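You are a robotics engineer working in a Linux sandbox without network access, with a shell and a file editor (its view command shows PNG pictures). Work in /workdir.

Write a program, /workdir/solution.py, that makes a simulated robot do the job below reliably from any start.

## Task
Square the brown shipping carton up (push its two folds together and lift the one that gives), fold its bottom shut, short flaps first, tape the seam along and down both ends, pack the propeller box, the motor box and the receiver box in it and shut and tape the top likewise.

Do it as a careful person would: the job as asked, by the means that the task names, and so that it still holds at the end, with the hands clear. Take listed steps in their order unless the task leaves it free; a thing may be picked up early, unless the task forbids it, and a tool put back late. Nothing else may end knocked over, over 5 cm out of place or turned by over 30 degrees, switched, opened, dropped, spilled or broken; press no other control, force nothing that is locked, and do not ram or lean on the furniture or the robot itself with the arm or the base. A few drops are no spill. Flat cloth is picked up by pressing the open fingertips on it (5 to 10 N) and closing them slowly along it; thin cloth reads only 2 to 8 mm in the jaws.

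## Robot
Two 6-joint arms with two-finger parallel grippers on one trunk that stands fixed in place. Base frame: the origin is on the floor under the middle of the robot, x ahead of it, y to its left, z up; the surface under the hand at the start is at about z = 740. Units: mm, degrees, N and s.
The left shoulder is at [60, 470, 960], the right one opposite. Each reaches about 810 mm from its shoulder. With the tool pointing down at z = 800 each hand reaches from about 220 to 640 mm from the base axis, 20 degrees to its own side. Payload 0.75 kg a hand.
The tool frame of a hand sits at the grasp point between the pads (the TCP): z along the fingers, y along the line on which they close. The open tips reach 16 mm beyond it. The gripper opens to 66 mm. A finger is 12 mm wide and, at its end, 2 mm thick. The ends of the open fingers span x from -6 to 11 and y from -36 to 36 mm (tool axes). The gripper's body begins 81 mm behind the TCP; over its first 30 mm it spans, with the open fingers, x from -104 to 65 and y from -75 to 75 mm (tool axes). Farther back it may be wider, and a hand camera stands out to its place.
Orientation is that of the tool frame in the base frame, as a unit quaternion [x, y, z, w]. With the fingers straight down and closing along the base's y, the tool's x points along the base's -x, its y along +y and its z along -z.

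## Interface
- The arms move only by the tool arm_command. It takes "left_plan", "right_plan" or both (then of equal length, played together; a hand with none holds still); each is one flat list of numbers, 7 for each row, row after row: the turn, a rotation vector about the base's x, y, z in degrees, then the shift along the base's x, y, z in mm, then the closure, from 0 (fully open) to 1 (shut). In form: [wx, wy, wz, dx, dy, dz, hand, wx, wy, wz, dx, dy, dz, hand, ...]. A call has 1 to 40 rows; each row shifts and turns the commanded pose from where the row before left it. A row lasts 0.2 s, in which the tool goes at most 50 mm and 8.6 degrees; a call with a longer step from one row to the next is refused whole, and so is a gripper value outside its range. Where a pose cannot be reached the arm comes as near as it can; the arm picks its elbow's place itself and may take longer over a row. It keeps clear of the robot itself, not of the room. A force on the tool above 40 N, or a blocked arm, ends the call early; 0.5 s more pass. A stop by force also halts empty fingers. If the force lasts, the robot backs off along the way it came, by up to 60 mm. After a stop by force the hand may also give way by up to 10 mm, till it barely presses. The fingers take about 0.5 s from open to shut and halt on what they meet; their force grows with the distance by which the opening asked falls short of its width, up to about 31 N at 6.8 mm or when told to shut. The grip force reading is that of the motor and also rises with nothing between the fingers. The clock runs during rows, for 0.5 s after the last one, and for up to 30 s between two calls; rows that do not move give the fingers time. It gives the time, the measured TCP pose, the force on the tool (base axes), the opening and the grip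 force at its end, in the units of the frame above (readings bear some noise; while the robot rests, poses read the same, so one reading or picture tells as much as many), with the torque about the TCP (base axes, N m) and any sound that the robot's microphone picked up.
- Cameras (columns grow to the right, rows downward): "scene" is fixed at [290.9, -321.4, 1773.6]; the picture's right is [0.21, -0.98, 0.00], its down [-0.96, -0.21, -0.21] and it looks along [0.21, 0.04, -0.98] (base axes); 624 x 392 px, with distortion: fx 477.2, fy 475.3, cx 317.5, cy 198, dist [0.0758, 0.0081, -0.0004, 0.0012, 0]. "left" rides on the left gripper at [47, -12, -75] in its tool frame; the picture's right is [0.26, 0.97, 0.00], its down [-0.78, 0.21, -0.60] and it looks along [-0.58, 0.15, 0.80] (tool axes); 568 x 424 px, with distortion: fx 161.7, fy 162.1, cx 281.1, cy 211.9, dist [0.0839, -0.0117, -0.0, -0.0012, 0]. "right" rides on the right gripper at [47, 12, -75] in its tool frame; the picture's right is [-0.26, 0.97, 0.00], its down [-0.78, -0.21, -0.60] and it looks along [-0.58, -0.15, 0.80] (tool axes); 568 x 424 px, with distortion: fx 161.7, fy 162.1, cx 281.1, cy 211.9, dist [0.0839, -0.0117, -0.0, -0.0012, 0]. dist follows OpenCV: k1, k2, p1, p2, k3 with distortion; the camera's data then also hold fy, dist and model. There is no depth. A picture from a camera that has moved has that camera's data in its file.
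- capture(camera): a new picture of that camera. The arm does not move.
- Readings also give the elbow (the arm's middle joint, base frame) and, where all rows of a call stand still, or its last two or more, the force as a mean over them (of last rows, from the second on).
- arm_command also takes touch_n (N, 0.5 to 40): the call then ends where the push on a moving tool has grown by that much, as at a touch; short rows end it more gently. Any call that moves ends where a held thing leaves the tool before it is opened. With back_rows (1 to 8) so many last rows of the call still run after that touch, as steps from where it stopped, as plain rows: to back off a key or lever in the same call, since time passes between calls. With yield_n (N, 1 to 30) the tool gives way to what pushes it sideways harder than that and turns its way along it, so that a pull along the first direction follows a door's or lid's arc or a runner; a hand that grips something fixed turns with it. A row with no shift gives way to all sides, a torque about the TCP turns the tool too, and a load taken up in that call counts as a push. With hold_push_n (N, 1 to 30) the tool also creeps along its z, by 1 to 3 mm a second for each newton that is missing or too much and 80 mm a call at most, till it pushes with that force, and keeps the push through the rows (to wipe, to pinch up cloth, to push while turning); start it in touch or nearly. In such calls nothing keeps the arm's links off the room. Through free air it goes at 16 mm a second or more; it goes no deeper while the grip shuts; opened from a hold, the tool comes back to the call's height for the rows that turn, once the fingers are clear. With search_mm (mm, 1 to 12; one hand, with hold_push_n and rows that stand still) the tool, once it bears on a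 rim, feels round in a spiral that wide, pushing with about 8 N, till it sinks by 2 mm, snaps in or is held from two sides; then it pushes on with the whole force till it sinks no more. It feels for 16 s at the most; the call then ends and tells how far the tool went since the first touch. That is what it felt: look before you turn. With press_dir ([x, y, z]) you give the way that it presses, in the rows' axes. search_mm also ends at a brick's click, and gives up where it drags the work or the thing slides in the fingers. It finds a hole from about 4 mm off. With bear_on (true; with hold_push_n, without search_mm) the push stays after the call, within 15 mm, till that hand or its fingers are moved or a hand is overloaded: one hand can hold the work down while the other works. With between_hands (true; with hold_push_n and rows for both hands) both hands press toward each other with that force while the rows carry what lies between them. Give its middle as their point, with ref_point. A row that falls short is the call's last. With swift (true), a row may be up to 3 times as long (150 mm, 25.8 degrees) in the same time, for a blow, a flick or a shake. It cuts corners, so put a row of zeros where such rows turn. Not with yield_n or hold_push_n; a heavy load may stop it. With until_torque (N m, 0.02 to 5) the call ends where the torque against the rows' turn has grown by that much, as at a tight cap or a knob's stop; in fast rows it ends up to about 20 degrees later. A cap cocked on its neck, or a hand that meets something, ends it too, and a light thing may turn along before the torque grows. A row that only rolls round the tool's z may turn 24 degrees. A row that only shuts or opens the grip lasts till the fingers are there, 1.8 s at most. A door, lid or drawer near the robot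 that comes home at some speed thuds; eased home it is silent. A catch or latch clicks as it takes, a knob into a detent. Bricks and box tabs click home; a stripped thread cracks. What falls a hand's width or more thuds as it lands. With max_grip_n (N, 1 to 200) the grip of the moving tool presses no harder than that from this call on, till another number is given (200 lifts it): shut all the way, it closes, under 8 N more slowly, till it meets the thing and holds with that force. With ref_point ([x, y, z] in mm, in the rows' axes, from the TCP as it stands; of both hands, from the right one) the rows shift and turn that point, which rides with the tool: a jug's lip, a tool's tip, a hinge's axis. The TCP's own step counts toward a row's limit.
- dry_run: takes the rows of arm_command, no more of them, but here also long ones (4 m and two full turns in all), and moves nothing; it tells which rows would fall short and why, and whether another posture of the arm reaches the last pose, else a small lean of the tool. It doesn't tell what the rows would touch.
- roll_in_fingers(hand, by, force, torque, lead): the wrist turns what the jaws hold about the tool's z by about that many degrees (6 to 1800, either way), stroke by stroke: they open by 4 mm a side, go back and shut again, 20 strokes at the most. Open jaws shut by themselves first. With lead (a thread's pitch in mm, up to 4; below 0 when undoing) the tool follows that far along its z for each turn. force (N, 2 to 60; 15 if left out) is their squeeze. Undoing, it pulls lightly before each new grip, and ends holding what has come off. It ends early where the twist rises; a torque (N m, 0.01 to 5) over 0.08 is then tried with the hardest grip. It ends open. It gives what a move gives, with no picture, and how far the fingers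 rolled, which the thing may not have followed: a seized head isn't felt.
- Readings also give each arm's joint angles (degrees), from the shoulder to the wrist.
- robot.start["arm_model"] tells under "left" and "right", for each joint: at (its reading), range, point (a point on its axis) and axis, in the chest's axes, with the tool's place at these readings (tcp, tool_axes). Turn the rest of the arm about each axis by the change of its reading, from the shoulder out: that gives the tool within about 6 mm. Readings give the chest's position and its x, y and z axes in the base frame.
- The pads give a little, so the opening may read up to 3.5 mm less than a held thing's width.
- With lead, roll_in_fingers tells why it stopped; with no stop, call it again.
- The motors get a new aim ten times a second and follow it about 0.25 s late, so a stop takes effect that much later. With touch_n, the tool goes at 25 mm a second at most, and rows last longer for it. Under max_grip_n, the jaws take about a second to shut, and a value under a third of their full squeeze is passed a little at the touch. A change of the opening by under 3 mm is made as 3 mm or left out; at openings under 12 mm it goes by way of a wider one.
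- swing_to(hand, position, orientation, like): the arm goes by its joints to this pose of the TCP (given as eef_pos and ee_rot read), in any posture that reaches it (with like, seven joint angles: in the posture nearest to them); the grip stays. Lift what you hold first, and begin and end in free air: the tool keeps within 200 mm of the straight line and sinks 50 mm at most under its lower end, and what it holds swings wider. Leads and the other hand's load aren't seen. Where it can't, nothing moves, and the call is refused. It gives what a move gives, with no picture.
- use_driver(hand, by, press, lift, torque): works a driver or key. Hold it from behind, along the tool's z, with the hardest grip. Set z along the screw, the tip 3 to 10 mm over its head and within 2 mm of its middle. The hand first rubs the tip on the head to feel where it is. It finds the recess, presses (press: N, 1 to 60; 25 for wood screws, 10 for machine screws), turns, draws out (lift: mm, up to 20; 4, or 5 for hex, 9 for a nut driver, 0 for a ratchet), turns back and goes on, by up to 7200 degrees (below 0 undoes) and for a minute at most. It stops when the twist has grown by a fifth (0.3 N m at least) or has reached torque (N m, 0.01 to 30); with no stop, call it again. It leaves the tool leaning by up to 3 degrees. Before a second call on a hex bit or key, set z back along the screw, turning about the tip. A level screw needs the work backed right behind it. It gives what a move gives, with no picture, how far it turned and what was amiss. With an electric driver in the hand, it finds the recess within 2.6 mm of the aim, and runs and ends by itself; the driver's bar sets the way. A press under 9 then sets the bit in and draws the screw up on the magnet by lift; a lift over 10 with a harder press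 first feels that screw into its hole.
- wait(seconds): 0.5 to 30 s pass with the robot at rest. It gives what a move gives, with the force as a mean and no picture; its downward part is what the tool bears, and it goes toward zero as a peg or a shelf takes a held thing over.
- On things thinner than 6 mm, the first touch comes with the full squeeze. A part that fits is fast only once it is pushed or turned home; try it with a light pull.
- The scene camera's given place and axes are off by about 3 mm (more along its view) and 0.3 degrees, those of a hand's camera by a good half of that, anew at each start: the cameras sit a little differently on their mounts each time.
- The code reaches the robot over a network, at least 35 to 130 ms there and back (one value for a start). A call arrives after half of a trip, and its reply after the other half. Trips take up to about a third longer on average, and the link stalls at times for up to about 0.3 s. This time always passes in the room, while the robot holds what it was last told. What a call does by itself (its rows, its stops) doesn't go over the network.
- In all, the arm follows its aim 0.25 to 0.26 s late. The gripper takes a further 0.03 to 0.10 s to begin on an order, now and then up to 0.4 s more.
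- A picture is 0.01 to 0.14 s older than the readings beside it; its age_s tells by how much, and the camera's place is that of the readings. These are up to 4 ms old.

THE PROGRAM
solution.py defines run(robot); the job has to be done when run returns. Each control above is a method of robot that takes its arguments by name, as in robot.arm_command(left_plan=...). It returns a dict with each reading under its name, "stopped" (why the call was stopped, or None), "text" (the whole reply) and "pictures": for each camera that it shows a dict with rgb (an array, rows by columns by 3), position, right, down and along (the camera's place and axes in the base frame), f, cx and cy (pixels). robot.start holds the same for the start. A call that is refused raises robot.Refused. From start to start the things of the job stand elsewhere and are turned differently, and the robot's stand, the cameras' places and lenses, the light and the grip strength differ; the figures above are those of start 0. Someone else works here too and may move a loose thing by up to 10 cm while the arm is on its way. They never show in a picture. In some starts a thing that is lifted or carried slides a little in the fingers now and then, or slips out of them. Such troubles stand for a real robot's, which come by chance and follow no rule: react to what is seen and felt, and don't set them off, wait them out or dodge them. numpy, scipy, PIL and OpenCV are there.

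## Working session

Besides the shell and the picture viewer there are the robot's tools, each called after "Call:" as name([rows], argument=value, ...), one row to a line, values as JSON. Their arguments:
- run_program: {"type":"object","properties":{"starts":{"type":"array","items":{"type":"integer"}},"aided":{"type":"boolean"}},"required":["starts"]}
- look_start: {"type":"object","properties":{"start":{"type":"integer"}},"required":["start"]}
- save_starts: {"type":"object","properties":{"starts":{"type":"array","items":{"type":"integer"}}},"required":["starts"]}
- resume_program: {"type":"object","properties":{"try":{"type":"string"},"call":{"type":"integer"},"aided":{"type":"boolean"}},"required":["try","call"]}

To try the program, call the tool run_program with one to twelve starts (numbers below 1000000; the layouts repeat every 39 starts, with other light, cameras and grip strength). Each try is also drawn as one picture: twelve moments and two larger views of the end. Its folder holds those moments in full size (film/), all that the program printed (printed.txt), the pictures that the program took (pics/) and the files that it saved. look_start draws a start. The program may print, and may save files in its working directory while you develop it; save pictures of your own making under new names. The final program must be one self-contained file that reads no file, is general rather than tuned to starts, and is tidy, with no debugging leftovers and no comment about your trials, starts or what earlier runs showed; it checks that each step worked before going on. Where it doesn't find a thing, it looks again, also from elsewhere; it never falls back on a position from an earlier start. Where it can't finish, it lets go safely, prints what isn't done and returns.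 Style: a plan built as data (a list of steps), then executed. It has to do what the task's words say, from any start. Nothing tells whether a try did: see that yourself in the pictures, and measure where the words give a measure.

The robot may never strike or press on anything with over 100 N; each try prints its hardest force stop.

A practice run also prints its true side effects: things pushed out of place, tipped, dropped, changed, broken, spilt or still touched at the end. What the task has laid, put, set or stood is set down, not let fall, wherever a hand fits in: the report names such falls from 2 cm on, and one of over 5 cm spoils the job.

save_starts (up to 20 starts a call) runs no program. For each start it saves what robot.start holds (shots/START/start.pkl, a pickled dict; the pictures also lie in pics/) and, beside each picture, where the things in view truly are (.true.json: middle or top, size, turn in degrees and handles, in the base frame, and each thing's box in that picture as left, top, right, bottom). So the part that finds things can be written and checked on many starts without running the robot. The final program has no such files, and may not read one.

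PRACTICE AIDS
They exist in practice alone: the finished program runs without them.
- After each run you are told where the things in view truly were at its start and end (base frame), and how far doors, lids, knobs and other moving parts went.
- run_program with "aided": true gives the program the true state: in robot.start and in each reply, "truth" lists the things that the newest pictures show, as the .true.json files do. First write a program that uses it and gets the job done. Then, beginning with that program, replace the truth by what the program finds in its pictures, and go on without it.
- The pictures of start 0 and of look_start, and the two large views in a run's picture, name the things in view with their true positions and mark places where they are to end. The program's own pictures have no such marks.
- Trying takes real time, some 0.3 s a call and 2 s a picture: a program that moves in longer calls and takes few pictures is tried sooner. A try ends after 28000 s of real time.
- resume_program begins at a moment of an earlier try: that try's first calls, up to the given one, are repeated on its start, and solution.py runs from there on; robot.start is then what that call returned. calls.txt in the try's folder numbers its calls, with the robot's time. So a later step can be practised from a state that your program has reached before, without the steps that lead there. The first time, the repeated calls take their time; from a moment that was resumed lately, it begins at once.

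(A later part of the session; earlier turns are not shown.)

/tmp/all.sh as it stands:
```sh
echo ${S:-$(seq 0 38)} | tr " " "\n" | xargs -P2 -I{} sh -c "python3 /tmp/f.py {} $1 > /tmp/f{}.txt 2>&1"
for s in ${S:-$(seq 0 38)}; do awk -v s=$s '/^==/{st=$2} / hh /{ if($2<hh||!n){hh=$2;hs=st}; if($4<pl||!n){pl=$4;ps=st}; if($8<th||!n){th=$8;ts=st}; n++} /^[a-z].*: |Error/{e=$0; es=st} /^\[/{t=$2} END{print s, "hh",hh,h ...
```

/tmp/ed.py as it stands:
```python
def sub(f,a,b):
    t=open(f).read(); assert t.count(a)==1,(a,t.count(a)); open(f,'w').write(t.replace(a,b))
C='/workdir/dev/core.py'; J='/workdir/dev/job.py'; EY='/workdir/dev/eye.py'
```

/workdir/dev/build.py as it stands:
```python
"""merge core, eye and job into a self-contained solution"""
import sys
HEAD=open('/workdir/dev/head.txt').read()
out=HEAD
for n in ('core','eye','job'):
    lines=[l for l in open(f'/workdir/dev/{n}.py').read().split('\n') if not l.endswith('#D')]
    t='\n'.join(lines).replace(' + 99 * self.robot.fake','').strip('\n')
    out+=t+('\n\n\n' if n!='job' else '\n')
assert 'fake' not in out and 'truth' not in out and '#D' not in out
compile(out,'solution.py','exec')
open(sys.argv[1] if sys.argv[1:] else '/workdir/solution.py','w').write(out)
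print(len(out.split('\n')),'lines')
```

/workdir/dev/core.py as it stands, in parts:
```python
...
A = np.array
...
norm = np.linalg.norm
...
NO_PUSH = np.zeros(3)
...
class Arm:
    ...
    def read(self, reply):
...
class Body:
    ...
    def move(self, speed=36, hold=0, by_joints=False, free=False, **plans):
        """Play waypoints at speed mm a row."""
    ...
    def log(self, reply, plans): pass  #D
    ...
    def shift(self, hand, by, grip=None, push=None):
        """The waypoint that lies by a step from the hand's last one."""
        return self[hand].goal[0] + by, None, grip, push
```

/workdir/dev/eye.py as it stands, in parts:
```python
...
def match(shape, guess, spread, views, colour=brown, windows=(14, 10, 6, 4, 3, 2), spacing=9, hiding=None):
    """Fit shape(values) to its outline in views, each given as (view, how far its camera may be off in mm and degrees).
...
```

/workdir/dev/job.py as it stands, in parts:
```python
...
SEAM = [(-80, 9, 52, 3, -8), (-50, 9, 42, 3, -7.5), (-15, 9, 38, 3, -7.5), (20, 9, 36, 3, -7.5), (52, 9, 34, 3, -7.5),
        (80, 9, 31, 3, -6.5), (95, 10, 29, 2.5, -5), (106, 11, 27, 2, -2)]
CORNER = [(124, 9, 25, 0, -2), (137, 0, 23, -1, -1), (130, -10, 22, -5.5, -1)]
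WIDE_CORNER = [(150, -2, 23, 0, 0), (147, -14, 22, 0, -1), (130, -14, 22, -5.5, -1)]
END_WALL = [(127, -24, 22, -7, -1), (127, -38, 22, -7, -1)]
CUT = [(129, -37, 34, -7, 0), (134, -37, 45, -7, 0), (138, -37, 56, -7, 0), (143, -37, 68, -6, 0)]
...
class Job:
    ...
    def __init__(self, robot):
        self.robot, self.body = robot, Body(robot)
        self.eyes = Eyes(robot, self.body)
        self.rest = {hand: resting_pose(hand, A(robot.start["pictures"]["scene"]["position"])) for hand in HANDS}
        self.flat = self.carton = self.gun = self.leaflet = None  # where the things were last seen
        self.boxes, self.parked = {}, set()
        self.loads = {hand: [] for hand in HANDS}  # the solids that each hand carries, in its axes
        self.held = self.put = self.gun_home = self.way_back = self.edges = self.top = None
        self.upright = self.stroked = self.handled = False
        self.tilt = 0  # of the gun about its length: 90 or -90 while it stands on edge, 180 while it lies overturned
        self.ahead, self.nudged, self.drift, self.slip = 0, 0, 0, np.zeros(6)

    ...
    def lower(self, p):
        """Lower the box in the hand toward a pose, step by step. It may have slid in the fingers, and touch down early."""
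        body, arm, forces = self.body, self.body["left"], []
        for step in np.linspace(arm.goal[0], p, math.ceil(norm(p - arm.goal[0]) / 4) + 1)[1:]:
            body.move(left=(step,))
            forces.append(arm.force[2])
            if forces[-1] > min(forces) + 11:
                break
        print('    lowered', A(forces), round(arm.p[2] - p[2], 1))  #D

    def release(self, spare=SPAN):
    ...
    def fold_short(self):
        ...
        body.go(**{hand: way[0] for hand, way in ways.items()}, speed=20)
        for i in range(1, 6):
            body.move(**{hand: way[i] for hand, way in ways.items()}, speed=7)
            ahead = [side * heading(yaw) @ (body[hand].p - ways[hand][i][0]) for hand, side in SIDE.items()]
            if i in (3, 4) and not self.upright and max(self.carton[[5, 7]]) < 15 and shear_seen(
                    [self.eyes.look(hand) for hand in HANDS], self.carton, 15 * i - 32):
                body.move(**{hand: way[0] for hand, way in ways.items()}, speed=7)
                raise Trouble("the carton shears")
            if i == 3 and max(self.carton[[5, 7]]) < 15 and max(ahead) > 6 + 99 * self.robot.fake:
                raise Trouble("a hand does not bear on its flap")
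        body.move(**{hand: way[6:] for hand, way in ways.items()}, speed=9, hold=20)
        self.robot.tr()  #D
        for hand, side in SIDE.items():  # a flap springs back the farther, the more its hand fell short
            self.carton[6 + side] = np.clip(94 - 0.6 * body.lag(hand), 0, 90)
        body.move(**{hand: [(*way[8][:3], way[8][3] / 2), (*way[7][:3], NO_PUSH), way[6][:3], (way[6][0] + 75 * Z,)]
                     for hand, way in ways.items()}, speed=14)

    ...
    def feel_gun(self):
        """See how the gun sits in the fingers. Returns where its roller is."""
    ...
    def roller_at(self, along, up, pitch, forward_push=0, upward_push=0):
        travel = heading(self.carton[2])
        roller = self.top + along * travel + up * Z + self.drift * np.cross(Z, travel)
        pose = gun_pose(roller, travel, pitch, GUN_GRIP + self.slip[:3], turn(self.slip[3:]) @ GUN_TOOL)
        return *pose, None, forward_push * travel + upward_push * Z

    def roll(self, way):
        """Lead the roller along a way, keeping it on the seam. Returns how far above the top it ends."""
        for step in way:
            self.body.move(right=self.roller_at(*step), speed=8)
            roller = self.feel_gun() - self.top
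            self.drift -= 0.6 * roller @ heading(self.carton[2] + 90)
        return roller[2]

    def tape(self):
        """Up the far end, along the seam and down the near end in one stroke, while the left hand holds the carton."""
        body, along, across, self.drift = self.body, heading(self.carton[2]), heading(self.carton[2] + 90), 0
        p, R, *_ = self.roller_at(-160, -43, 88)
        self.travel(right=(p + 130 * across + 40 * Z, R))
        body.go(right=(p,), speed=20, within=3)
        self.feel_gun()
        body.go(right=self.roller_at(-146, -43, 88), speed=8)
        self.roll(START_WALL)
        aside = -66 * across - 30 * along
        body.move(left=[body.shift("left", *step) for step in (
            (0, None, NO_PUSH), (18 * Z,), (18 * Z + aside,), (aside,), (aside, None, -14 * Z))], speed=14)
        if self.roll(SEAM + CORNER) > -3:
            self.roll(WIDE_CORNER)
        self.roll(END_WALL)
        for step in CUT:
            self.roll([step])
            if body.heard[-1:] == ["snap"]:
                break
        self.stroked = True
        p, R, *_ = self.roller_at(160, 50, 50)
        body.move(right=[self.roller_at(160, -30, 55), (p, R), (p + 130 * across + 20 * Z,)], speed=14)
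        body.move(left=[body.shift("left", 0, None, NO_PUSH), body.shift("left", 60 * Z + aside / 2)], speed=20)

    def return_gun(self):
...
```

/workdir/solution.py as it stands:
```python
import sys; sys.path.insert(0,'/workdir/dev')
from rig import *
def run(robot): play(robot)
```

View /workdir/runs/124_start243/film.png

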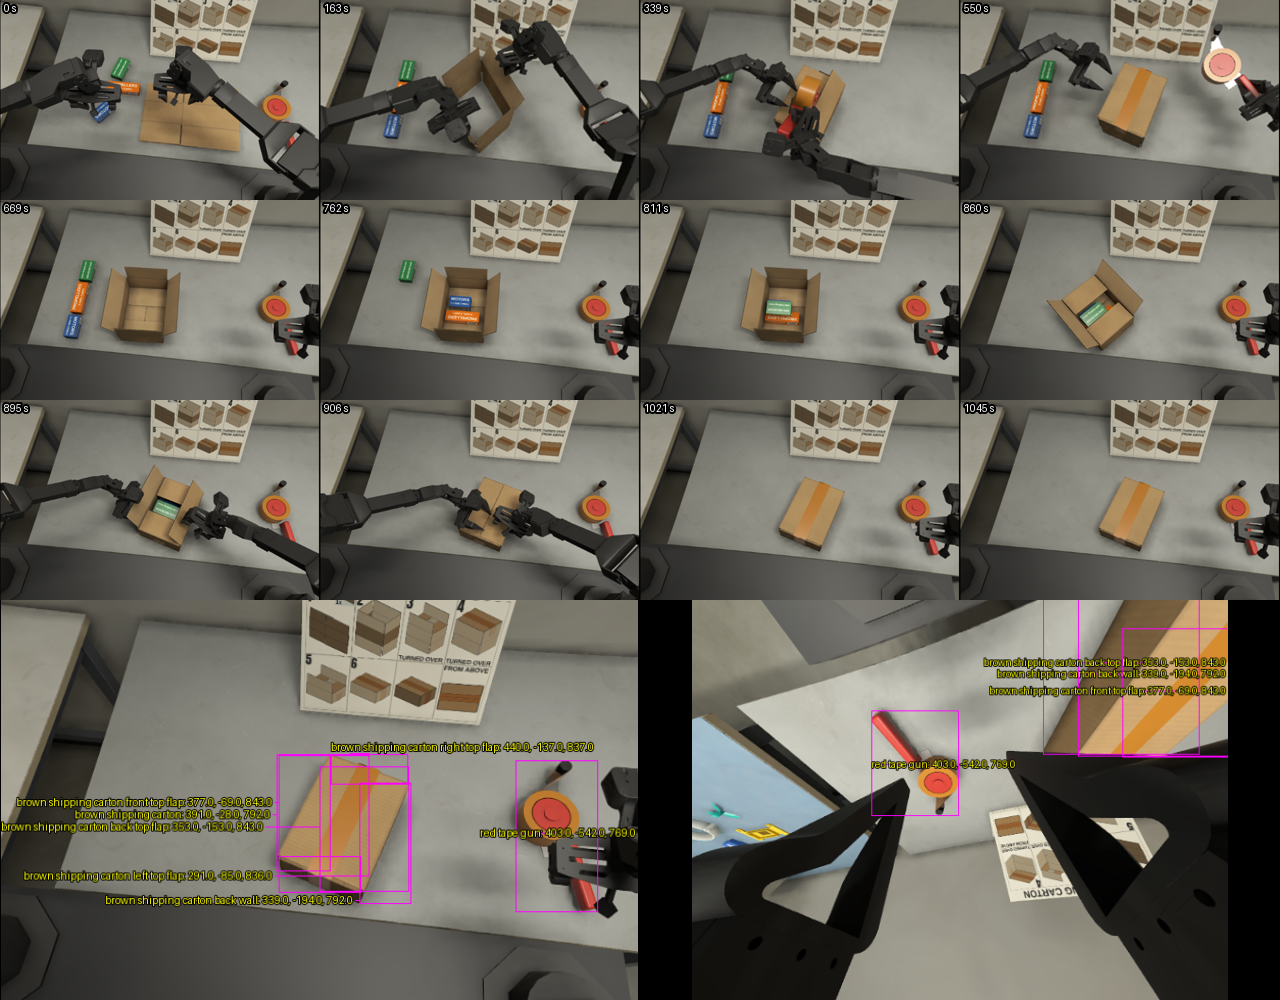

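```bash
cd /workdir; cat > /tmp/st.py <<'EOF'
import re,sys,glob
for f in sorted(glob.glob('/workdir/runs/12[04]_*/log.txt')+glob.glob('/workdir/runs/119_*/log.txt')):
    L=open(f).read().split('\n'); idx=[i for i,l in enumerate(L) if l.startswith('== tape')]
    for i in idx:
        rows=[]; last=None
        for l in L[i+1:]:
            if l.startswith('=='): break
            if l.startswith('['): last=l
            m=re.search(r'true \[([^\]]*)\] psi (\S+) cant (\S+)',l)
            if m and last:
                snd=re.match(r'\[\d+ \d+s\] (\S*)',last).group(1)
                F=re.search(r'F\[([^\]]*)\]',last).group(1)
                rows.append((snd[:1] or '-',[int(float(x)) for x in m.group(1).split()],m.group(2),m.group(3),F))
        print(f.split('/')[3][:3]+f.split('/')[3][-3:],''.join(r[0] for r in rows).ljust(26),' '.join('(%d %d %d|%s)'%(*r[1],r[2]) for r in rows[1:7]))
EOF
python3 /tmp/st.py
```

```text
119214 -r-r--r--rrrrrrr----r--s   (-135 -5 -42|86) (-134 -10 -28|83) (-134 -3 -9|75) (-128 -7 7|69) (-102 -2 13|65) (-100 -4 10|60)
119214 -rrr--rr--rrrrr----r-rss   (-140 -6 -42|87) (-138 -3 -26|84) (-140 -5 -8|75) (-132 -4 8|70) (-112 -9 16|64) (-102 2 12|61)
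119217 -rr---rr--rrrrrr---rr--s   (-133 -2 -42|87) (-133 -9 -27|83) (-132 -8 -5|76) (-123 -6 8|69) (-102 0 15|64) (-88 2 9|63)
119217 -rr---rr--rrrrrr---rrr-s   (-140 -13 -36|86) (-140 -2 -16|83) (-134 -8 5|76) (-119 -9 14|72) (-112 1 25|62) (-99 -1 12|62)
119224 -rrrr-rr--rrrrrr----r--s   (-133 -10 -43|85) (-133 -7 -29|82) (-135 -1 -10|75) (-101 -7 9|75) (-96 1 12|65) (-92 3 10|62)
119224 -rrrr-r--rrrrrr-----rsss   (-137 -5 -44|85) (-138 -2 -24|82) (-138 -2 -7|76) (-126 1 12|70) (-96 1 15|67) (-95 2 15|63)
119225 -r-r--r--rrrrrrr---rrr-r   (-134 -1 -40|87) (-136 -5 -29|83) (-135 -2 -6|75) (-127 -6 11|68) (-94 4 13|65) (-94 -3 10|61)
119225 -r-r--rr--rrrrr----rrr-r   (-140 3 -40|86) (-137 -2 -27|83) (-140 -2 -7|75) (-125 -1 13|70) (-100 1 16|65) (-89 0 11|63)
119226 -rrrr-rr--rrrrrr---rrr-s   (-135 0 -44|85) (-134 -15 -32|82) (-135 -5 -7|75) (-125 -1 10|68) (-99 -6 12|64) (-90 -4 11|62)
119227 -rrr--r--rrrrrrr---rrr-r   (-134 -4 -44|87) (-134 -6 -30|83) (-132 -4 -9|76) (-123 -6 9|70) (-101 -3 12|64) (-101 -2 10|60)
119227 -rrr--rr-rrrrrr----r-rss   (-138 -3 -42|88) (-138 -1 -25|84) (-138 -5 -7|76) (-118 -5 12|72) (-114 -4 15|63) (-107 -1 11|61)
119228 -rrrr-rr--rrrrrr----rr-s   (-134 -2 -42|86) (-135 1 -26|82) (-133 1 -5|75) (-105 -7 11|72) (-97 3 15|63) (-89 4 11|61)
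119228 -rrr--r--rrrrrrr----rrss   (-139 -4 -43|86) (-139 1 -26|83) (-138 -1 -6|76) (-126 -3 11|69) (-101 0 16|65) (-97 2 12|61)
119229 -r-rr-rr-rrrrrrr----rrr-s  (-133 -4 -41|86) (-133 -7 -27|82) (-133 -1 -5|75) (-100 -12 9|73) (-103 -10 14|62) (-87 3 9|62)
119229 -rrr---r-rrrrrrr---rrr--s  (-140 -4 -42|85) (-139 -6 -25|82) (-138 -5 -5|75) (-126 -2 11|70) (-105 -6 16|64) (-92 1 13|63)
119230 -rrrr-rr--rrrrrr---r-r-r   (-135 -1 -43|86) (-136 -1 -26|82) (-134 2 -8|75) (-127 -1 11|68) (-89 1 13|66) (-90 0 13|61)
119230 -rrr--r--rrrrrr----r-rss   (-141 -6 -44|86) (-142 0 -26|82) (-141 -1 -7|75) (-128 -3 11|69) (-108 1 16|64) (-99 0 11|62)
119231 -rrr-rrr--rrrrrr----rr-s   (-135 -4 -46|85) (-133 -6 -35|82) (-132 -3 -10|75) (-127 -14 6|68) (-91 -9 9|66) (-85 5 9|62)
119231 -rrr--r--rrrrrr-r--r-rss   (-137 -9 -43|86) (-139 -1 -27|82) (-137 -4 -10|76) (-131 -4 9|68) (-100 -12 15|66) (-97 -2 12|61)
119232 -rrrr-rr-rrrrrrr-----r--s  (-135 -1 -43|85) (-134 1 -27|82) (-134 -5 -7|74) (-95 -11 13|74) (-93 4 15|63) (-89 3 13|61)
119232 -rrrr-r--rrrrrrr---rrrss   (-137 -3 -41|87) (-138 -2 -25|83) (-139 2 -6|76) (-125 -2 12|69) (-109 -10 15|63) (-99 -4 16|60)
119233 -rrr-rrr--rrrrrr---rr--s   (-133 -3 -46|84) (-133 -3 -30|82) (-132 2 -10|76) (-124 -3 8|69) (-82 -2 10|69) (-81 1 9|63)
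120217 -rrrr--r--rrrrr----rrr-r   (-133 -2 -43|87) (-134 -1 -26|83) (-130 0 -1|76) (-124 -8 8|69) (-109 -6 16|62) (-98 -1 9|60)
120217 -rrr--rr-rrrrrrr---r-rss   (-138 -4 -43|87) (-138 2 -27|83) (-139 4 -8|75) (-132 -7 7|68) (-114 -10 16|63) (-105 -6 12|60)
120226 -rrr--rr-rrrrrrr---rrr-r   (-135 -1 -44|85) (-133 -2 -29|82) (-133 0 -10|75) (-125 -11 7|69) (-102 -8 10|64) (-100 -5 10|59)
120226 -rrr--r--rrrrrr-r--rrrss   (-140 -5 -44|86) (-140 -4 -30|82) (-139 2 -5|76) (-129 -3 9|69) (-111 -11 15|63) (-99 -2 12|61)
120233 -rrr-r-r--rrrrrr----r--s   (-135 -4 -46|84) (-132 -7 -30|82) (-134 2 -12|75) (-124 -1 8|69) (-79 2 10|69) (-85 -1 9|62)
120233 -rrrr----rrrrrrr---rrs-s   (-138 -4 -44|85) (-138 1 -27|82) (-139 5 -5|76) (-96 -6 11|77) (-104 4 14|63) (-98 3 11|61)
120234 -rrrr-rr-rrrrrrr---rrr-s   (-134 -6 -44|86) (-136 -11 -30|82) (-133 -7 -10|76) (-104 -13 10|73) (-95 0 16|65) (-88 2 9|62)
120234 -rrr--r--rrrrrrr---rrr-s   (-138 -9 -31|87) (-140 -5 -16|83) (-134 -8 5|75) (-117 -12 12|72) (-114 -7 24|61) (-86 6 11|64)
120235 -rrrr-r-r-rrrrrr---rrr-s   (-132 1 -43|86) (-133 -3 -26|82) (-132 7 -7|75) (-102 -5 10|73) (-97 -1 14|63) (-93 1 9|60)
120235 -rrr--rr-rrrrrr----rrr-s   (-138 -2 -42|87) (-138 -5 -26|82) (-139 1 -2|75) (-120 -7 12|70) (-106 -2 16|64) (-93 7 12|63)
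120236 -rrrr-rr--rrrrrr---rrr-s   (-134 -4 -45|86) (-135 -4 -28|82) (-134 -2 -8|75) (-105 -9 10|72) (-95 -4 14|64) (-92 -1 10|60)
120236 -rrr--r--rrrrrrr----rrss   (-139 -5 -43|86) (-140 -6 -26|82) (-139 -9 -8|75) (-130 -14 10|69) (-104 -12 15|65) (-96 0 12|61)
120237 -r-rr-rr--rrrrrr---rrr-r   (-134 -1 -42|86) (-134 -8 -26|82) (-134 -6 -9|75) (-108 -11 10|73) (-105 -13 12|63) (-94 -4 10|61)
120237 -rrr--rr--rrrrrr---r-r-r   (-139 -3 -42|87) (-139 -3 -26|83) (-138 -3 -8|76) (-133 -12 6|69) (-108 -6 16|64) (-108 -7 12|60)
120238 --rrr--r--rrrrrr----rr-s   (-135 -7 -43|84) (-136 -4 -26|81) (-131 -3 2|75) (-86 -2 9|77) (-98 -4 16|63) (-90 -3 10|61)
120238 -rrr--r--rrrrrrr----rr-s   (-139 -6 -44|85) (-138 2 -26|83) (-138 0 -8|76) (-129 -4 11|69) (-100 -11 16|65) (-95 1 12|61)
120239 -r-r-------s--------rr-s   (-134 -10 -41|87) (-135 -11 -26|83) (-134 -14 -4|75) (-119 -16 9|70) (-108 -11 15|62) (-90 -1 9|63)
120239 -rrrr-r-r-rrrrrr----rr--s  (-134 0 -43|85) (-135 -3 -26|81) (-133 0 -5|75) (-107 -10 10|71) (-102 -3 15|62) (-94 1 9|60)
120239 -rrr--rr-rrrrrrr---rrr-s   (-137 -1 -43|87) (-137 -4 -26|83) (-139 -8 -10|75) (-129 -4 10|68) (-112 -4 14|62) (-107 -3 12|59)
120240 -rrr--rr--rrrrrr---rr--s   (-134 -3 -44|86) (-135 -6 -30|82) (-134 -6 -11|75) (-122 -9 8|69) (-93 -6 9|66) (-93 -6 9|61)
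120240 -rrr--rr-rrrrrrr----rs-s   (-137 -6 -44|87) (-138 -2 -29|83) (-139 -2 -9|75) (-133 -2 8|68) (-104 -5 12|64) (-101 -6 11|61)
120241 --rrr-rr--rrrrrr-----r--s  (-134 -5 -44|84) (-132 -6 -27|82) (-134 -5 -11|75) (-127 -5 11|67) (-86 -8 13|67) (-89 -5 13|61)
120241 -rrrr-r--rrrrrrr----s--s   (-140 -7 -41|84) (-140 -3 -26|81) (-139 -2 -8|75) (-104 -10 12|75) (-105 -2 16|62) (-95 -3 11|61)
120242 -r-r---r--rrrrrr---rrr-s   (-134 -2 -43|87) (-134 -10 -28|83) (-134 -10 -9|75) (-115 -12 9|70) (-112 -11 15|61) (-93 3 9|60)
120242 -rrr--rr-rrrrrr----rrr-s   (-140 -3 -43|86) (-138 -2 -26|83) (-140 2 -6|75) (-131 -8 8|69) (-107 -8 13|64) (-108 -7 12|59)
124243 -rrr-------s-------------- (-132 -4 -42|88) (-132 3 -23|84) (-133 -3 -10|76) (-125 -4 5|71) (-102 12 14|64) (-98 8 10|61)
124243 -rrr--rr-rrrrrrr---rr--s   (-136 -14 -34|87) (-136 -1 -19|83) (-123 -8 8|77) (-110 -5 10|73) (-102 3 23|63) (-89 1 9|62)
124243 -r-r--rr-rrrrrr-r--rrs-s   (-137 -6 -40|87) (-139 0 -24|83) (-138 -2 -6|76) (-118 -13 12|72) (-104 7 17|64) (-97 0 11|61)
124249 -r-rr--r-rrrrrrr---rrr-r   (-134 -1 -41|87) (-134 -7 -28|83) (-133 -4 -8|76) (-106 -6 10|73) (-100 0 19|64) (-89 2 9|63)
124249 -rrr--r--rrrrrr-r--r-rss   (-138 0 -42|87) (-139 -2 -24|83) (-138 -3 -8|75) (-123 2 12|70) (-96 1 14|66) (-91 0 12|63)
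124250 -rrrr-rr--rrrrrr---rrr-r   (-133 -6 -43|85) (-134 -9 -29|82) (-134 -7 -9|75) (-103 -9 9|73) (-93 1 14|64) (-89 1 10|61)
124250 -rrr--r--rrrrrr----rrrss   (-140 -3 -42|85) (-140 -3 -25|82) (-137 1 -7|76) (-130 -8 9|69) (-98 2 16|66) (-95 3 11|61)
124251 -r-r--rr--rrrrrr----rr-r   (-133 -4 -41|86) (-134 -5 -26|83) (-133 -16 -10|75) (-110 -10 10|71) (-97 2 17|63) (-88 2 10|61)
124251 -rrrr-r--rrrrrrr---rrr-s   (-138 -2 -42|87) (-140 -2 -26|83) (-138 -4 -8|76) (-115 -6 11|72) (-98 -1 13|65) (-92 0 12|63)
124255 -r-r--r--rrrrrrr---r-r--s  (-134 -3 -44|85) (-134 -7 -30|82) (-134 -5 -10|75) (-123 -11 7|68) (-92 -3 9|66) (-93 -3 9|61)
124255 -rrr--r--rrrrrr-r--r-rss   (-140 -2 -42|86) (-139 -2 -26|83) (-139 2 -6|76) (-127 0 11|70) (-107 1 15|64) (-101 0 12|61)
124256 -rrr--rr-rrrrrr-r--r-r-r   (-134 -2 -43|88) (-134 3 -27|83) (-133 4 -7|77) (-125 -7 5|70) (-115 -8 16|62) (-108 -3 9|60)
124256 -rrr--r--rrrrrrr--rr-rss   (-139 1 -45|88) (-141 1 -27|83) (-140 4 -7|76) (-138 -7 5|69) (-116 -6 12|64) (-113 -6 12|60)
```

```bash
cd /workdir; cat > /tmp/e2.py <<'EOF'
exec(open('/tmp/ed.py').read())
sub(J,'''        body, arm, forces = self.body, self.body["left"], []
        for step in np.linspace(arm.goal[0], p, math.ceil(norm(p - arm.goal[0]) / 4) + 1)[1:]:
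            body.move(left=(step,))
            forces.append(arm.force[2])
            if forces[-1] > min(forces) + 11:
                break
        print('    lowered', A(forces), round(arm.p[2] - p[2], 1))  #D
''','''        arm = self.body["left"]
        for step in np.linspace(arm.goal[0], p, math.ceil(norm(p - arm.goal[0]) / 4) + 1)[1:]:
            self.body.move(left=(step,))
            if arm.force[2] > 14:
                break
        print('    lowered', arm.force[2], round(arm.p[2] - p[2], 1))  #D
''')
EOF
python3 /tmp/e2.py; grep -n "stroked" dev/job.py; python3 - <<'EOF'
import re,glob
# all sounds per step of every logged stroke
from collections import Counter
cnt=Counter()
for f in sorted(glob.glob('/workdir/runs/1[012]*/log.txt')):
    L=open(f).read().split('\n'); idx=[i for i,l in enumerate(L) if l.startswith('== tape')]
    for i in idx:
        rows=[]; last=None
        for l in L[i+1:]:
            if l.startswith('=='): break
            if l.startswith('['): last=l
            if l.startswith('      ro ') and last: rows.append(re.match(r'\[\d+ \d+s\] (\S*)',last).group(1))
        seam=','.join(rows[9:20]).split(',')
        if len(rows)>20:
            key=(seam.count('rip'),seam.count('snap'))
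            cnt[key]+=1
            if key[0]<5 or key[1]: print(f.split('/')[3],rows)
print(sorted(cnt.items()))
EOF
```

```text
280:        self.upright = self.stroked = self.handled = False
920:        self.top, across, self.stroked = rim_middle + BOARD * Z, heading(yaw + 90), False
1100:        self.stroked = True
1128:        if min(self.see_carton()[[4, 6]]) > 78 and self.stroked and self.tape_shows():
120_start239 ['', 'rip', '', 'rip', '', '', '', '', '', '', '', 'snap', '', '', '', '', '', '', '', '', 'rip', 'rip', '', 'snap']
124_start243 ['', 'rip', 'rip', 'rip', '', '', '', '', '', '', '', 'snap', '', '', '', '', '', '', '', '', '', '', '', '', '', '']
[((0, 1), 2), ((6, 0), 5), ((7, 0), 31), ((8, 0), 38), ((9, 0), 3), ((10, 0), 1)]
```

```bash
cd /workdir; cat > /tmp/e3.py <<'EOF'
exec(open('/tmp/ed.py').read())
sub(J,'''            self.body.move(right=self.roller_at(*step), speed=8)
            roller = self.feel_gun() - self.top
''','''            self.body.move(right=self.roller_at(*step), speed=8)
            self.rips += self.body.heard.count("rip") + 99 * self.robot.fake
            roller = self.feel_gun() - self.top
''')
sub(J,'''        if self.roll(SEAM + CORNER) > -3:
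            self.roll(WIDE_CORNER)
        self.roll(END_WALL)
        for step in CUT:
            self.roll([step])
            if body.heard[-1:] == ["snap"]:
                break
        self.stroked = True
        p, R, *_ = self.roller_at(160, 50, 50)
        body.move(right=[self.roller_at(160, -30, 55), (p, R), (p + 130 * across + 20 * Z,)], speed=14)
        body.move(left=[body.shift("left", 0, None, NO_PUSH), body.shift("left", 60 * Z + aside / 2)], speed=20)
''','''        self.rips = 0
        self.roll(SEAM)
        if self.rips > 1:  # tape that has not caught on the carton is not heard to leave the roll
            self.end_stroke()
        off = self.roller_at(160, 50, 50)
        body.move(right=[off, (off[0] + 130 * across + 20 * Z,)], speed=14)
        body.move(left=[body.shift("left", 0, None, NO_PUSH), body.shift("left", 60 * Z + aside / 2)], speed=20)

    def end_stroke(self):
        """Lead the tape round the near edge and down the wall, and cut it there."""
        if self.roll(CORNER) > -3:
            self.roll(WIDE_CORNER)
        self.roll(END_WALL)
        for step in CUT:
            self.roll([step])
            if self.body.heard[-1:] == ["snap"]:
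                break
        self.stroked = True
        self.body.move(right=self.roller_at(160, -30, 55), speed=14)
''')
sub(J,'''        self.ahead, self.nudged, self.drift, self.slip = 0, 0, 0, np.zeros(6)''','''        self.ahead, self.nudged, self.drift, self.rips, self.slip = 0, 0, 0, 0, np.zeros(6)''')
EOF
python3 /tmp/e3.py; S="22 5" NOISE=1 NEAR=12 sh /tmp/all.sh; sed -n '/def tape(self)/,/def return_gun/p' dev/job.py
# the abort path, offline
sed 's/ + 99 \* self.robot.fake$/ + 0/' dev/job.py | grep -n "rips +="; cp dev/job.py /tmp/job_keep.py; sed -i 's/count("rip") + 99 \* self.robot.fake/count("rip")/' dev/job.py; S="22 5 9 30" NOISE=1 NEAR=12 sh /tmp/all.sh; cp /tmp/job_keep.py dev/job.py; grep -n -m3 -B4 -A6 "== return_gun" /tmp/f22.txt | cut -c1-150 | head -40
```

```text
22 hh 11 catch_flap plat 10 catch_flap leaf -32 make_room 821s]  
5 hh 12 catch_flap plat 14 tape leaf -18 make_room 814s]  
    def tape(self):
        """Up the far end, along the seam and down the near end in one stroke, while the left hand holds the carton."""
        body, along, across, self.drift = self.body, heading(self.carton[2]), heading(self.carton[2] + 90), 0
        p, R, *_ = self.roller_at(-160, -43, 88)
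        self.travel(right=(p + 130 * across + 40 * Z, R))
        body.go(right=(p,), speed=20, within=3)
        self.feel_gun()
        body.go(right=self.roller_at(-146, -43, 88), speed=8)
        self.roll(START_WALL)
        aside = -66 * across - 30 * along
        body.move(left=[body.shift("left", *step) for step in (
            (0, None, NO_PUSH), (18 * Z,), (18 * Z + aside,), (aside,), (aside, None, -14 * Z))], speed=14)
        self.rips = 0
        self.roll(SEAM)
        if self.rips > 1:  # tape that has not caught on the carton is not heard to leave the roll
            self.end_stroke()
        off = self.roller_at(160, 50, 50)
        body.move(right=[off, (off[0] + 130 * across + 20 * Z,)], speed=14)
        body.move(left=[body.shift("left", 0, None, NO_PUSH), body.shift("left", 60 * Z + aside / 2)], speed=20)

    def end_stroke(self):
        """Lead the tape round the near edge and down the wall, and cut it there."""
        if self.roll(CORNER) > -3:
            self.roll(WIDE_CORNER)
        self.roll(END_WALL)
        for step in CUT:
            self.roll([step])
            if self.body.heard[-1:] == ["snap"]:
                break
        self.stroked = True
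        self.body.move(right=self.roller_at(160, -30, 55), speed=14)

    def return_gun(self):
1077:            self.rips += self.body.heard.count("rip") + 0
22 hh 11 catch_flap plat 10 catch_flap leaf -32 make_room 378s] sealed shut and tape the bottom: it did not work
5 hh 12 catch_flap plat 15 catch_flap leaf -18 make_room 370s] sealed shut and tape the bottom: it did not work
9 hh 11 pull_open plat 10 return_gun leaf 146 tape 352s] sealed shut and tape the bottom: it did not work
30 hh 11 pull_open plat 22 catch_flap leaf 57 clear_table 375s] sealed shut and tape the bottom: it did not work
380-        hh 186 plat 139 tab 173 thing 182 r[114 -15 101 -55  86  29] q6>73
381-[206 345s]  R p[86 -127 1173] e[4 2 2] r[0 -2 0] F[0 0 0] w23
382-        hh 285 plat 142 tab 181 thing 186 l[-40  32  68 -53  68  85] q6>59
383-[207 347s]  L p[391 -4 1009] e[0 0 0] r[0 0 0] F[0 0 0] w66
384:== return_gun
385-        hh 181 plat 179 tab 256 thing 200 r[ -4  -9 124  78  27  73] q6>27
386-        hh 359 plat 128 tab 196 thing 116 r[-17  -5 133  89  20  77] q6>19
387-[209 357s]  R p[478 -529 962] e[0 1 0] r[0 0 0] F[0 0 0] w23
388-        hh 427 plat 74 tab 23 thing 231 r[-18  23 141 137  22  20] q6>15
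389-[210 363s]  R p[416 -535 761] e[-2 2 -1] r[0 0 0] F[0 0 0] w23
390-        hh 455 plat 70 tab 18 thing 231 r[-18  24 141 136  21  20] q6>21
```

```bash
cd /workdir; python3 dev/build.py; python3 dev/unused.py; wc -l solution.py; grep -n "#D\|fake\|truth" solution.py; cp solution.py dev/solution_125.py; cp dev/job.py dev/job_125.py; cp dev/core.py dev/core_125.py; python3 -c "import solution"; head -40 solution.py
```

```text
2172 lines
once: ['run', '__getitem__']
attr unused set()
long []
['    """What counts as a box\'s surface: its hue, or print and glare that are brighter than the table\'s grey."""', '            print(f"{stage.title}: it did not work")', '            print(f"{stage.title}: {trouble}")', '            print("Not done:", "; ".join(left.title for left in PLAN[index:]))', '        print("Done:", stage.title)']
2171 solution.py
"""Square a flat carton up, shut and tape its bottom, pack three boxes in it, and shut and tape its top.

The work is the list PLAN at the end of this file. Units are mm, degrees and N, in the robot's base frame.
"""
import math
import re
from collections import namedtuple
from contextlib import suppress
from itertools import chain, product

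import cv2
import numpy as np
from scipy.optimize import least_squares
from scipy.spatial.transform import Rotation

A = np.array
X, Y, Z = np.eye(3)
norm = np.linalg.norm
TABLE = 740.0
HANDS = ("left", "right")


class Trouble(Exception):
    """A step did not work."""


# ---------------------------------------------------------------- geometry

def unit(v):
    return A(v, float) / norm(v)


def level(v):
    return unit(v * A([1, 1, 0]))


def cs(deg):
    return math.cos(math.radians(deg)), math.sin(math.radians(deg))
```

Call:
run_program(starts=[257,258,259,260,261,262,263,264,265,266,267,268])

```text
start 257: the program ran to its end; ended at 989 s after 566 calls; force stops 0; side effects: none; picture: runs/125_start257/film.png
truly, at the start (base frame, mm): brown shipping carton middle [435.0, -155.0, 742.0], turned -90.0 degrees; propeller box middle [389.0, 32.0, 757.0], turned -167.0 degrees; brown shipping carton inside top [390.0, -155.0, 828.0], turned -90.0 degrees; motor box middle [342.0, 157.0, 760.0], turned 57.0 degrees; receiver box middle [540.0, 30.0, 755.0], turned -108.0 degrees; brown shipping carton back bottom flap middle [341.0, -325.0, 752.0], turned to 0.0 degrees (shut 90.0, open 0.0); brown shipping carton front bottom flap middle [341.0, -155.0, 742.0], turned to 0.0 degrees (shut 90.0, open 0.0); brown shipping carton left bottom flap middle [345.0, -120.0, 749.0], turned to 0.0 degrees (shut 90.0, open 0.0); brown shipping carton back wall middle [435.0, -325.0, 752.0], turned to 178.0 degrees (shut 90.0, open 0.0); brown shipping carton left wall middle [435.0, -120.0, 749.0], turned to 2.0 degrees (shut 90.0, open 0.0); brown shipping carton back top flap middle [529.0, -325.0, 752.0], turned to 0.0 degrees (shut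 90.0, open 0.0); brown shipping carton front top flap middle [529.0, -155.0, 742.0], turned to 0.0 degrees (shut 90.0, open 0.0); brown shipping carton left top flap middle [525.0, -120.0, 749.0], turned to 0.0 degrees (shut 90.0, open 0.0)
truly, at the end (base frame, mm): brown shipping carton middle [394.0, -24.0, 792.0], turned -20.0 degrees; brown shipping carton back wall middle [341.0, -189.0, 792.0], turned to 92.3 degrees (shut 90.0, open 0.0); brown shipping carton back top flap middle [356.0, -149.0, 843.0], turned to 90.1 degrees (shut 90.0, open 0.0); red tape gun middle [455.0, -590.0, 769.0], turned 11.0 degrees; brown shipping carton right top flap middle [441.0, -135.0, 837.0], turned to 93.0 degrees (shut 90.0, open 0.0); brown shipping carton left top flap middle [294.0, -78.0, 837.0], turned to 93.4 degrees (shut 90.0, open 0.0)
truly, parts that move: brown shipping carton back bottom flap turns from 90 (shut) to 0 (open) degrees: 0 at the start, -63.5 to 90.3 on the way, 90 at the end; brown shipping carton front bottom flap turns from 90 (shut) to 0 (open) degrees: 0 at the start, -6.7 to 90.4 on the way, 90 at the end; brown shipping carton left bottom flap turns from 90 (shut) to 0 (open) degrees: 0 at the start, -1.4 to 158.7 on the way, 89.8 at the end; brown shipping carton back wall turns from 90 (shut) to 0 (open) degrees: 178 at the start, 45 to 178 on the way, 92.3 at the end; brown shipping carton left wall turns from 90 (shut) to 0 (open) degrees: 2 at the start, 2 to 135 on the way, 87.7 at the end; brown shipping carton back top flap turns from 90 (shut) to 0 (open) degrees: 0 at the start, -63.4 to 90.4 on the way, 90.1 at the end; brown shipping carton front top flap turns from 90 (shut) to 0 (open) degrees: 0 at the start, -63.1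 to 90.4 on the way, 90.3 at the end; brown shipping carton left top flap turns from 90 (shut) to 0 (open) degrees: 0 at the start, -1.3 to 159.1 on the way, 93.4 at the end
Done: calibrate the arms
Done: find the things
Done: make room
set the boxes aside: the fingers came down on the propeller box
Done: set the boxes aside
Done: open the flat carton
Done: square the carton up
Done: fold the bottom's short flaps
shut and tape the bottom: the back flap jams
Done: shut and tape the bottom
Done: turn the carton over
Done: spread the top's long flaps
Done: pack the propeller box
Done: pack the motor box
Done: push the two boxes together
Done: pack the receiver box
Done: fold the top's short flaps
Done: shut and tape the top
Done: put the tape gun back and clear the hands

start 258: the program ran to its end; ended at 974 s after 560 calls; force stops 0; side effects: none; picture: runs/125_start258/film.png
truly, at the start (base frame, mm): propeller box middle [335.0, 30.0, 757.0], turned 0.0 degrees; brown shipping carton inside top [355.0, -157.0, 828.0], turned -94.0 degrees; motor box middle [320.0, 174.0, 760.0], turned 79.0 degrees; receiver box middle [479.0, 129.0, 755.0], turned -58.0 degrees; brown shipping carton back bottom flap middle [295.0, -324.0, 752.0], turned to 0.0 degrees (shut 90.0, open 0.0); brown shipping carton back wall middle [389.0, -330.0, 752.0], turned to 178.0 degrees (shut 90.0, open 0.0); brown shipping carton front bottom flap middle [306.0, -154.0, 742.0], turned to 0.0 degrees (shut 90.0, open 0.0); brown shipping carton left bottom flap middle [313.0, -119.0, 749.0], turned to 0.0 degrees (shut 90.0, open 0.0); brown shipping carton left wall middle [402.0, -125.0, 749.0], turned to 2.0 degrees (shut 90.0, open 0.0); brown shipping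 carton back top flap middle [483.0, -336.0, 752.0], turned to 0.0 degrees (shut 90.0, open 0.0); brown shipping carton front top flap middle [494.0, -166.0, 742.0], turned to 0.0 degrees (shut 90.0, open 0.0); brown shipping carton left top flap middle [492.0, -131.0, 749.0], turned to 0.0 degrees (shut 90.0, open 0.0); leaflet middle [704.0, -134.0, 873.0], turned -93.0 degrees
truly, at the end (base frame, mm): brown shipping carton middle [395.0, -18.0, 792.0], turned -21.0 degrees; brown shipping carton back wall middle [340.0, -182.0, 792.0], turned to 92.3 degrees (shut 90.0, open 0.0); brown shipping carton back top flap middle [355.0, -142.0, 843.0], turned to 90.1 degrees (shut 90.0, open 0.0); red tape gun middle [454.0, -579.0, 769.0], turned 16.0 degrees; brown shipping carton right top flap middle [440.0, -129.0, 837.0], turned to 92.8 degrees (shut 90.0, open 0.0); brown shipping carton left top flap middle [294.0, -71.0, 836.0], turned to 94.8 degrees (shut 90.0, open 0.0)
truly, parts that move: brown shipping carton back bottom flap turns from 90 (shut) to 0 (open) degrees: 0 at the start, -63.5 to 90.4 on the way, 90 at the end; brown shipping carton back wall turns from 90 (shut) to 0 (open) degrees: 178 at the start, 45 to 178 on the way, 92.3 at the end; brown shipping carton front bottom flap turns from 90 (shut) to 0 (open) degrees: 0 at the start, -6.9 to 90.3 on the way, 90 at the end; brown shipping carton left bottom flap turns from 90 (shut) to 0 (open) degrees: 0 at the start, -1.6 to 157.2 on the way, 89.8 at the end; brown shipping carton left wall turns from 90 (shut) to 0 (open) degrees: 2 at the start, 2 to 135 on the way, 87.7 at the end; brown shipping carton back top flap turns from 90 (shut) to 0 (open) degrees: 0 at the start, -62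 to 90.4 on the way, 90.1 at the end; brown shipping carton front top flap turns from 90 (shut) to 0 (open) degrees: 0 at the start, -65.6 to 90.4 on the way, 90.4 at the end; brown shipping carton left top flap turns from 90 (shut) to 0 (open) degrees: 0 at the start, -1.3 to 161.4 on the way, 94.8 at the end
Done: calibrate the arms
Done: find the things
Done: make room
set the boxes aside: stopped in row 4 (left hand): the held thing left the tool; the commanded pose is now the measured one
Done: set the boxes aside
Done: open the flat carton
Done: square the carton up
Done: fold the bottom's short flaps
Done: shut and tape the bottom
Done: turn the carton over
Done: spread the top's long flaps
Done: pack the propeller box
Done: pack the motor box
Done: push the two boxes together
Done: pack the receiver box
Done: fold the top's short flaps
Done: shut and tape the top
Done: put the tape gun back and clear the hands

start 259: the program ran to its end; ended at 885 s after 522 calls; force stops 0; side effects: none; picture: runs/125_start259/film.png
truly, at the start (base frame, mm): brown shipping carton middle [496.0, -22.0, 742.0], turned -94.0 degrees; propeller box middle [405.0, 236.0, 757.0], turned -135.0 degrees; brown shipping carton inside top [452.0, -19.0, 828.0], turned -94.0 degrees; motor box middle [308.0, 76.0, 760.0], turned -116.0 degrees; receiver box middle [609.0, 184.0, 755.0], turned -19.0 degrees; brown shipping carton back bottom flap middle [391.0, -185.0, 752.0], turned to 0.0 degrees (shut 90.0, open 0.0); brown shipping carton front bottom flap middle [402.0, -16.0, 742.0], turned to 0.0 degrees (shut 90.0, open 0.0); brown shipping carton left bottom flap middle [409.0, 19.0, 749.0], turned to 0.0 degrees (shut 90.0, open 0.0);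 brown shipping carton back wall middle [485.0, -192.0, 752.0], turned to 178.0 degrees (shut 90.0, open 0.0); brown shipping carton left wall middle [498.0, 13.0, 749.0], turned to 2.0 degrees (shut 90.0, open 0.0); brown shipping carton back top flap middle [578.0, -198.0, 752.0], turned to 0.0 degrees (shut 90.0, open 0.0); brown shipping carton left top flap middle [588.0, 7.0, 749.0], turned to 0.0 degrees (shut 90.0, open 0.0); brown shipping carton front top flap middle [590.0, -29.0, 742.0], turned to 0.0 degrees (shut 90.0, open 0.0); leaflet middle [750.0, -143.0, 873.0], turned -94.0 degrees
truly, at the end (base frame, mm): brown shipping carton middle [392.0, -21.0, 792.0], turned -19.0 degrees; brown shipping carton back wall middle [340.0, -187.0, 792.0], turned to 92.2 degrees (shut 90.0, open 0.0); brown shipping carton back top flap middle [354.0, -146.0, 843.0], turned to 90.1 degrees (shut 90.0, open 0.0); red tape gun middle [501.0, -504.0, 769.0], turned -8.0 degrees; brown shipping carton right top flap middle [440.0, -131.0, 837.0], turned to 92.7 degrees (shut 90.0, open 0.0); brown shipping carton left top flap middle [292.0, -76.0, 836.0], turned to 94.1 degrees (shut 90.0, open 0.0)
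truly, parts that move: brown shipping carton back bottom flap turns from 90 (shut) to 0 (open) degrees: 0 at the start, -60.2 to 90.4 on the way, 90 at the end; brown shipping carton front bottom flap turns from 90 (shut) to 0 (open) degrees: 0 at the start, -7.5 to 90.4 on the way, 90 at the end; brown shipping carton left bottom flap turns from 90 (shut) to 0 (open) degrees: 0 at the start, -2.4 to 158.4 on the way, 89.8 at the end; brown shipping carton back wall turns from 90 (shut) to 0 (open) degrees: 178 at the start, 45 to 178 on the way, 92.2 at the end; brown shipping carton left wall turns from 90 (shut) to 0 (open) degrees: 2 at the start, 2 to 135 on the way, 87.8 at the end; brown shipping carton back top flap turns from 90 (shut) to 0 (open) degrees: 0 at the start, -63.1 to 90.4 on the way, 90.1 at the end; brown shipping carton left top flap turns from 90 (shut) to 0 (open) degrees: 0 at the start, -1.3 to 160.4 on the way, 94.1 at the end; brown shipping carton front top flap turns from 90 (shut) to 0 (open) degrees: 0 at the start, -64.7 to 90.4 on the way, 90.4 at the end
Done: calibrate the arms
Done: find the things
Done: make room
Done: set the boxes aside
Done: open the flat carton
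Done: square the carton up
Done: fold the bottom's short flaps
Done: shut and tape the bottom
Done: turn the carton over
Done: spread the top's long flaps
Done: pack the propeller box
Done: pack the motor box
Done: push the two boxes together
Done: pack the receiver box
Done: fold the top's short flaps
Done: shut and tape the top
Done: put the tape gun back and clear the hands

start 260: the program ran to its end; ended at 901 s after 521 calls; force stops 0; side effects: none; picture: runs/125_start260/film.png
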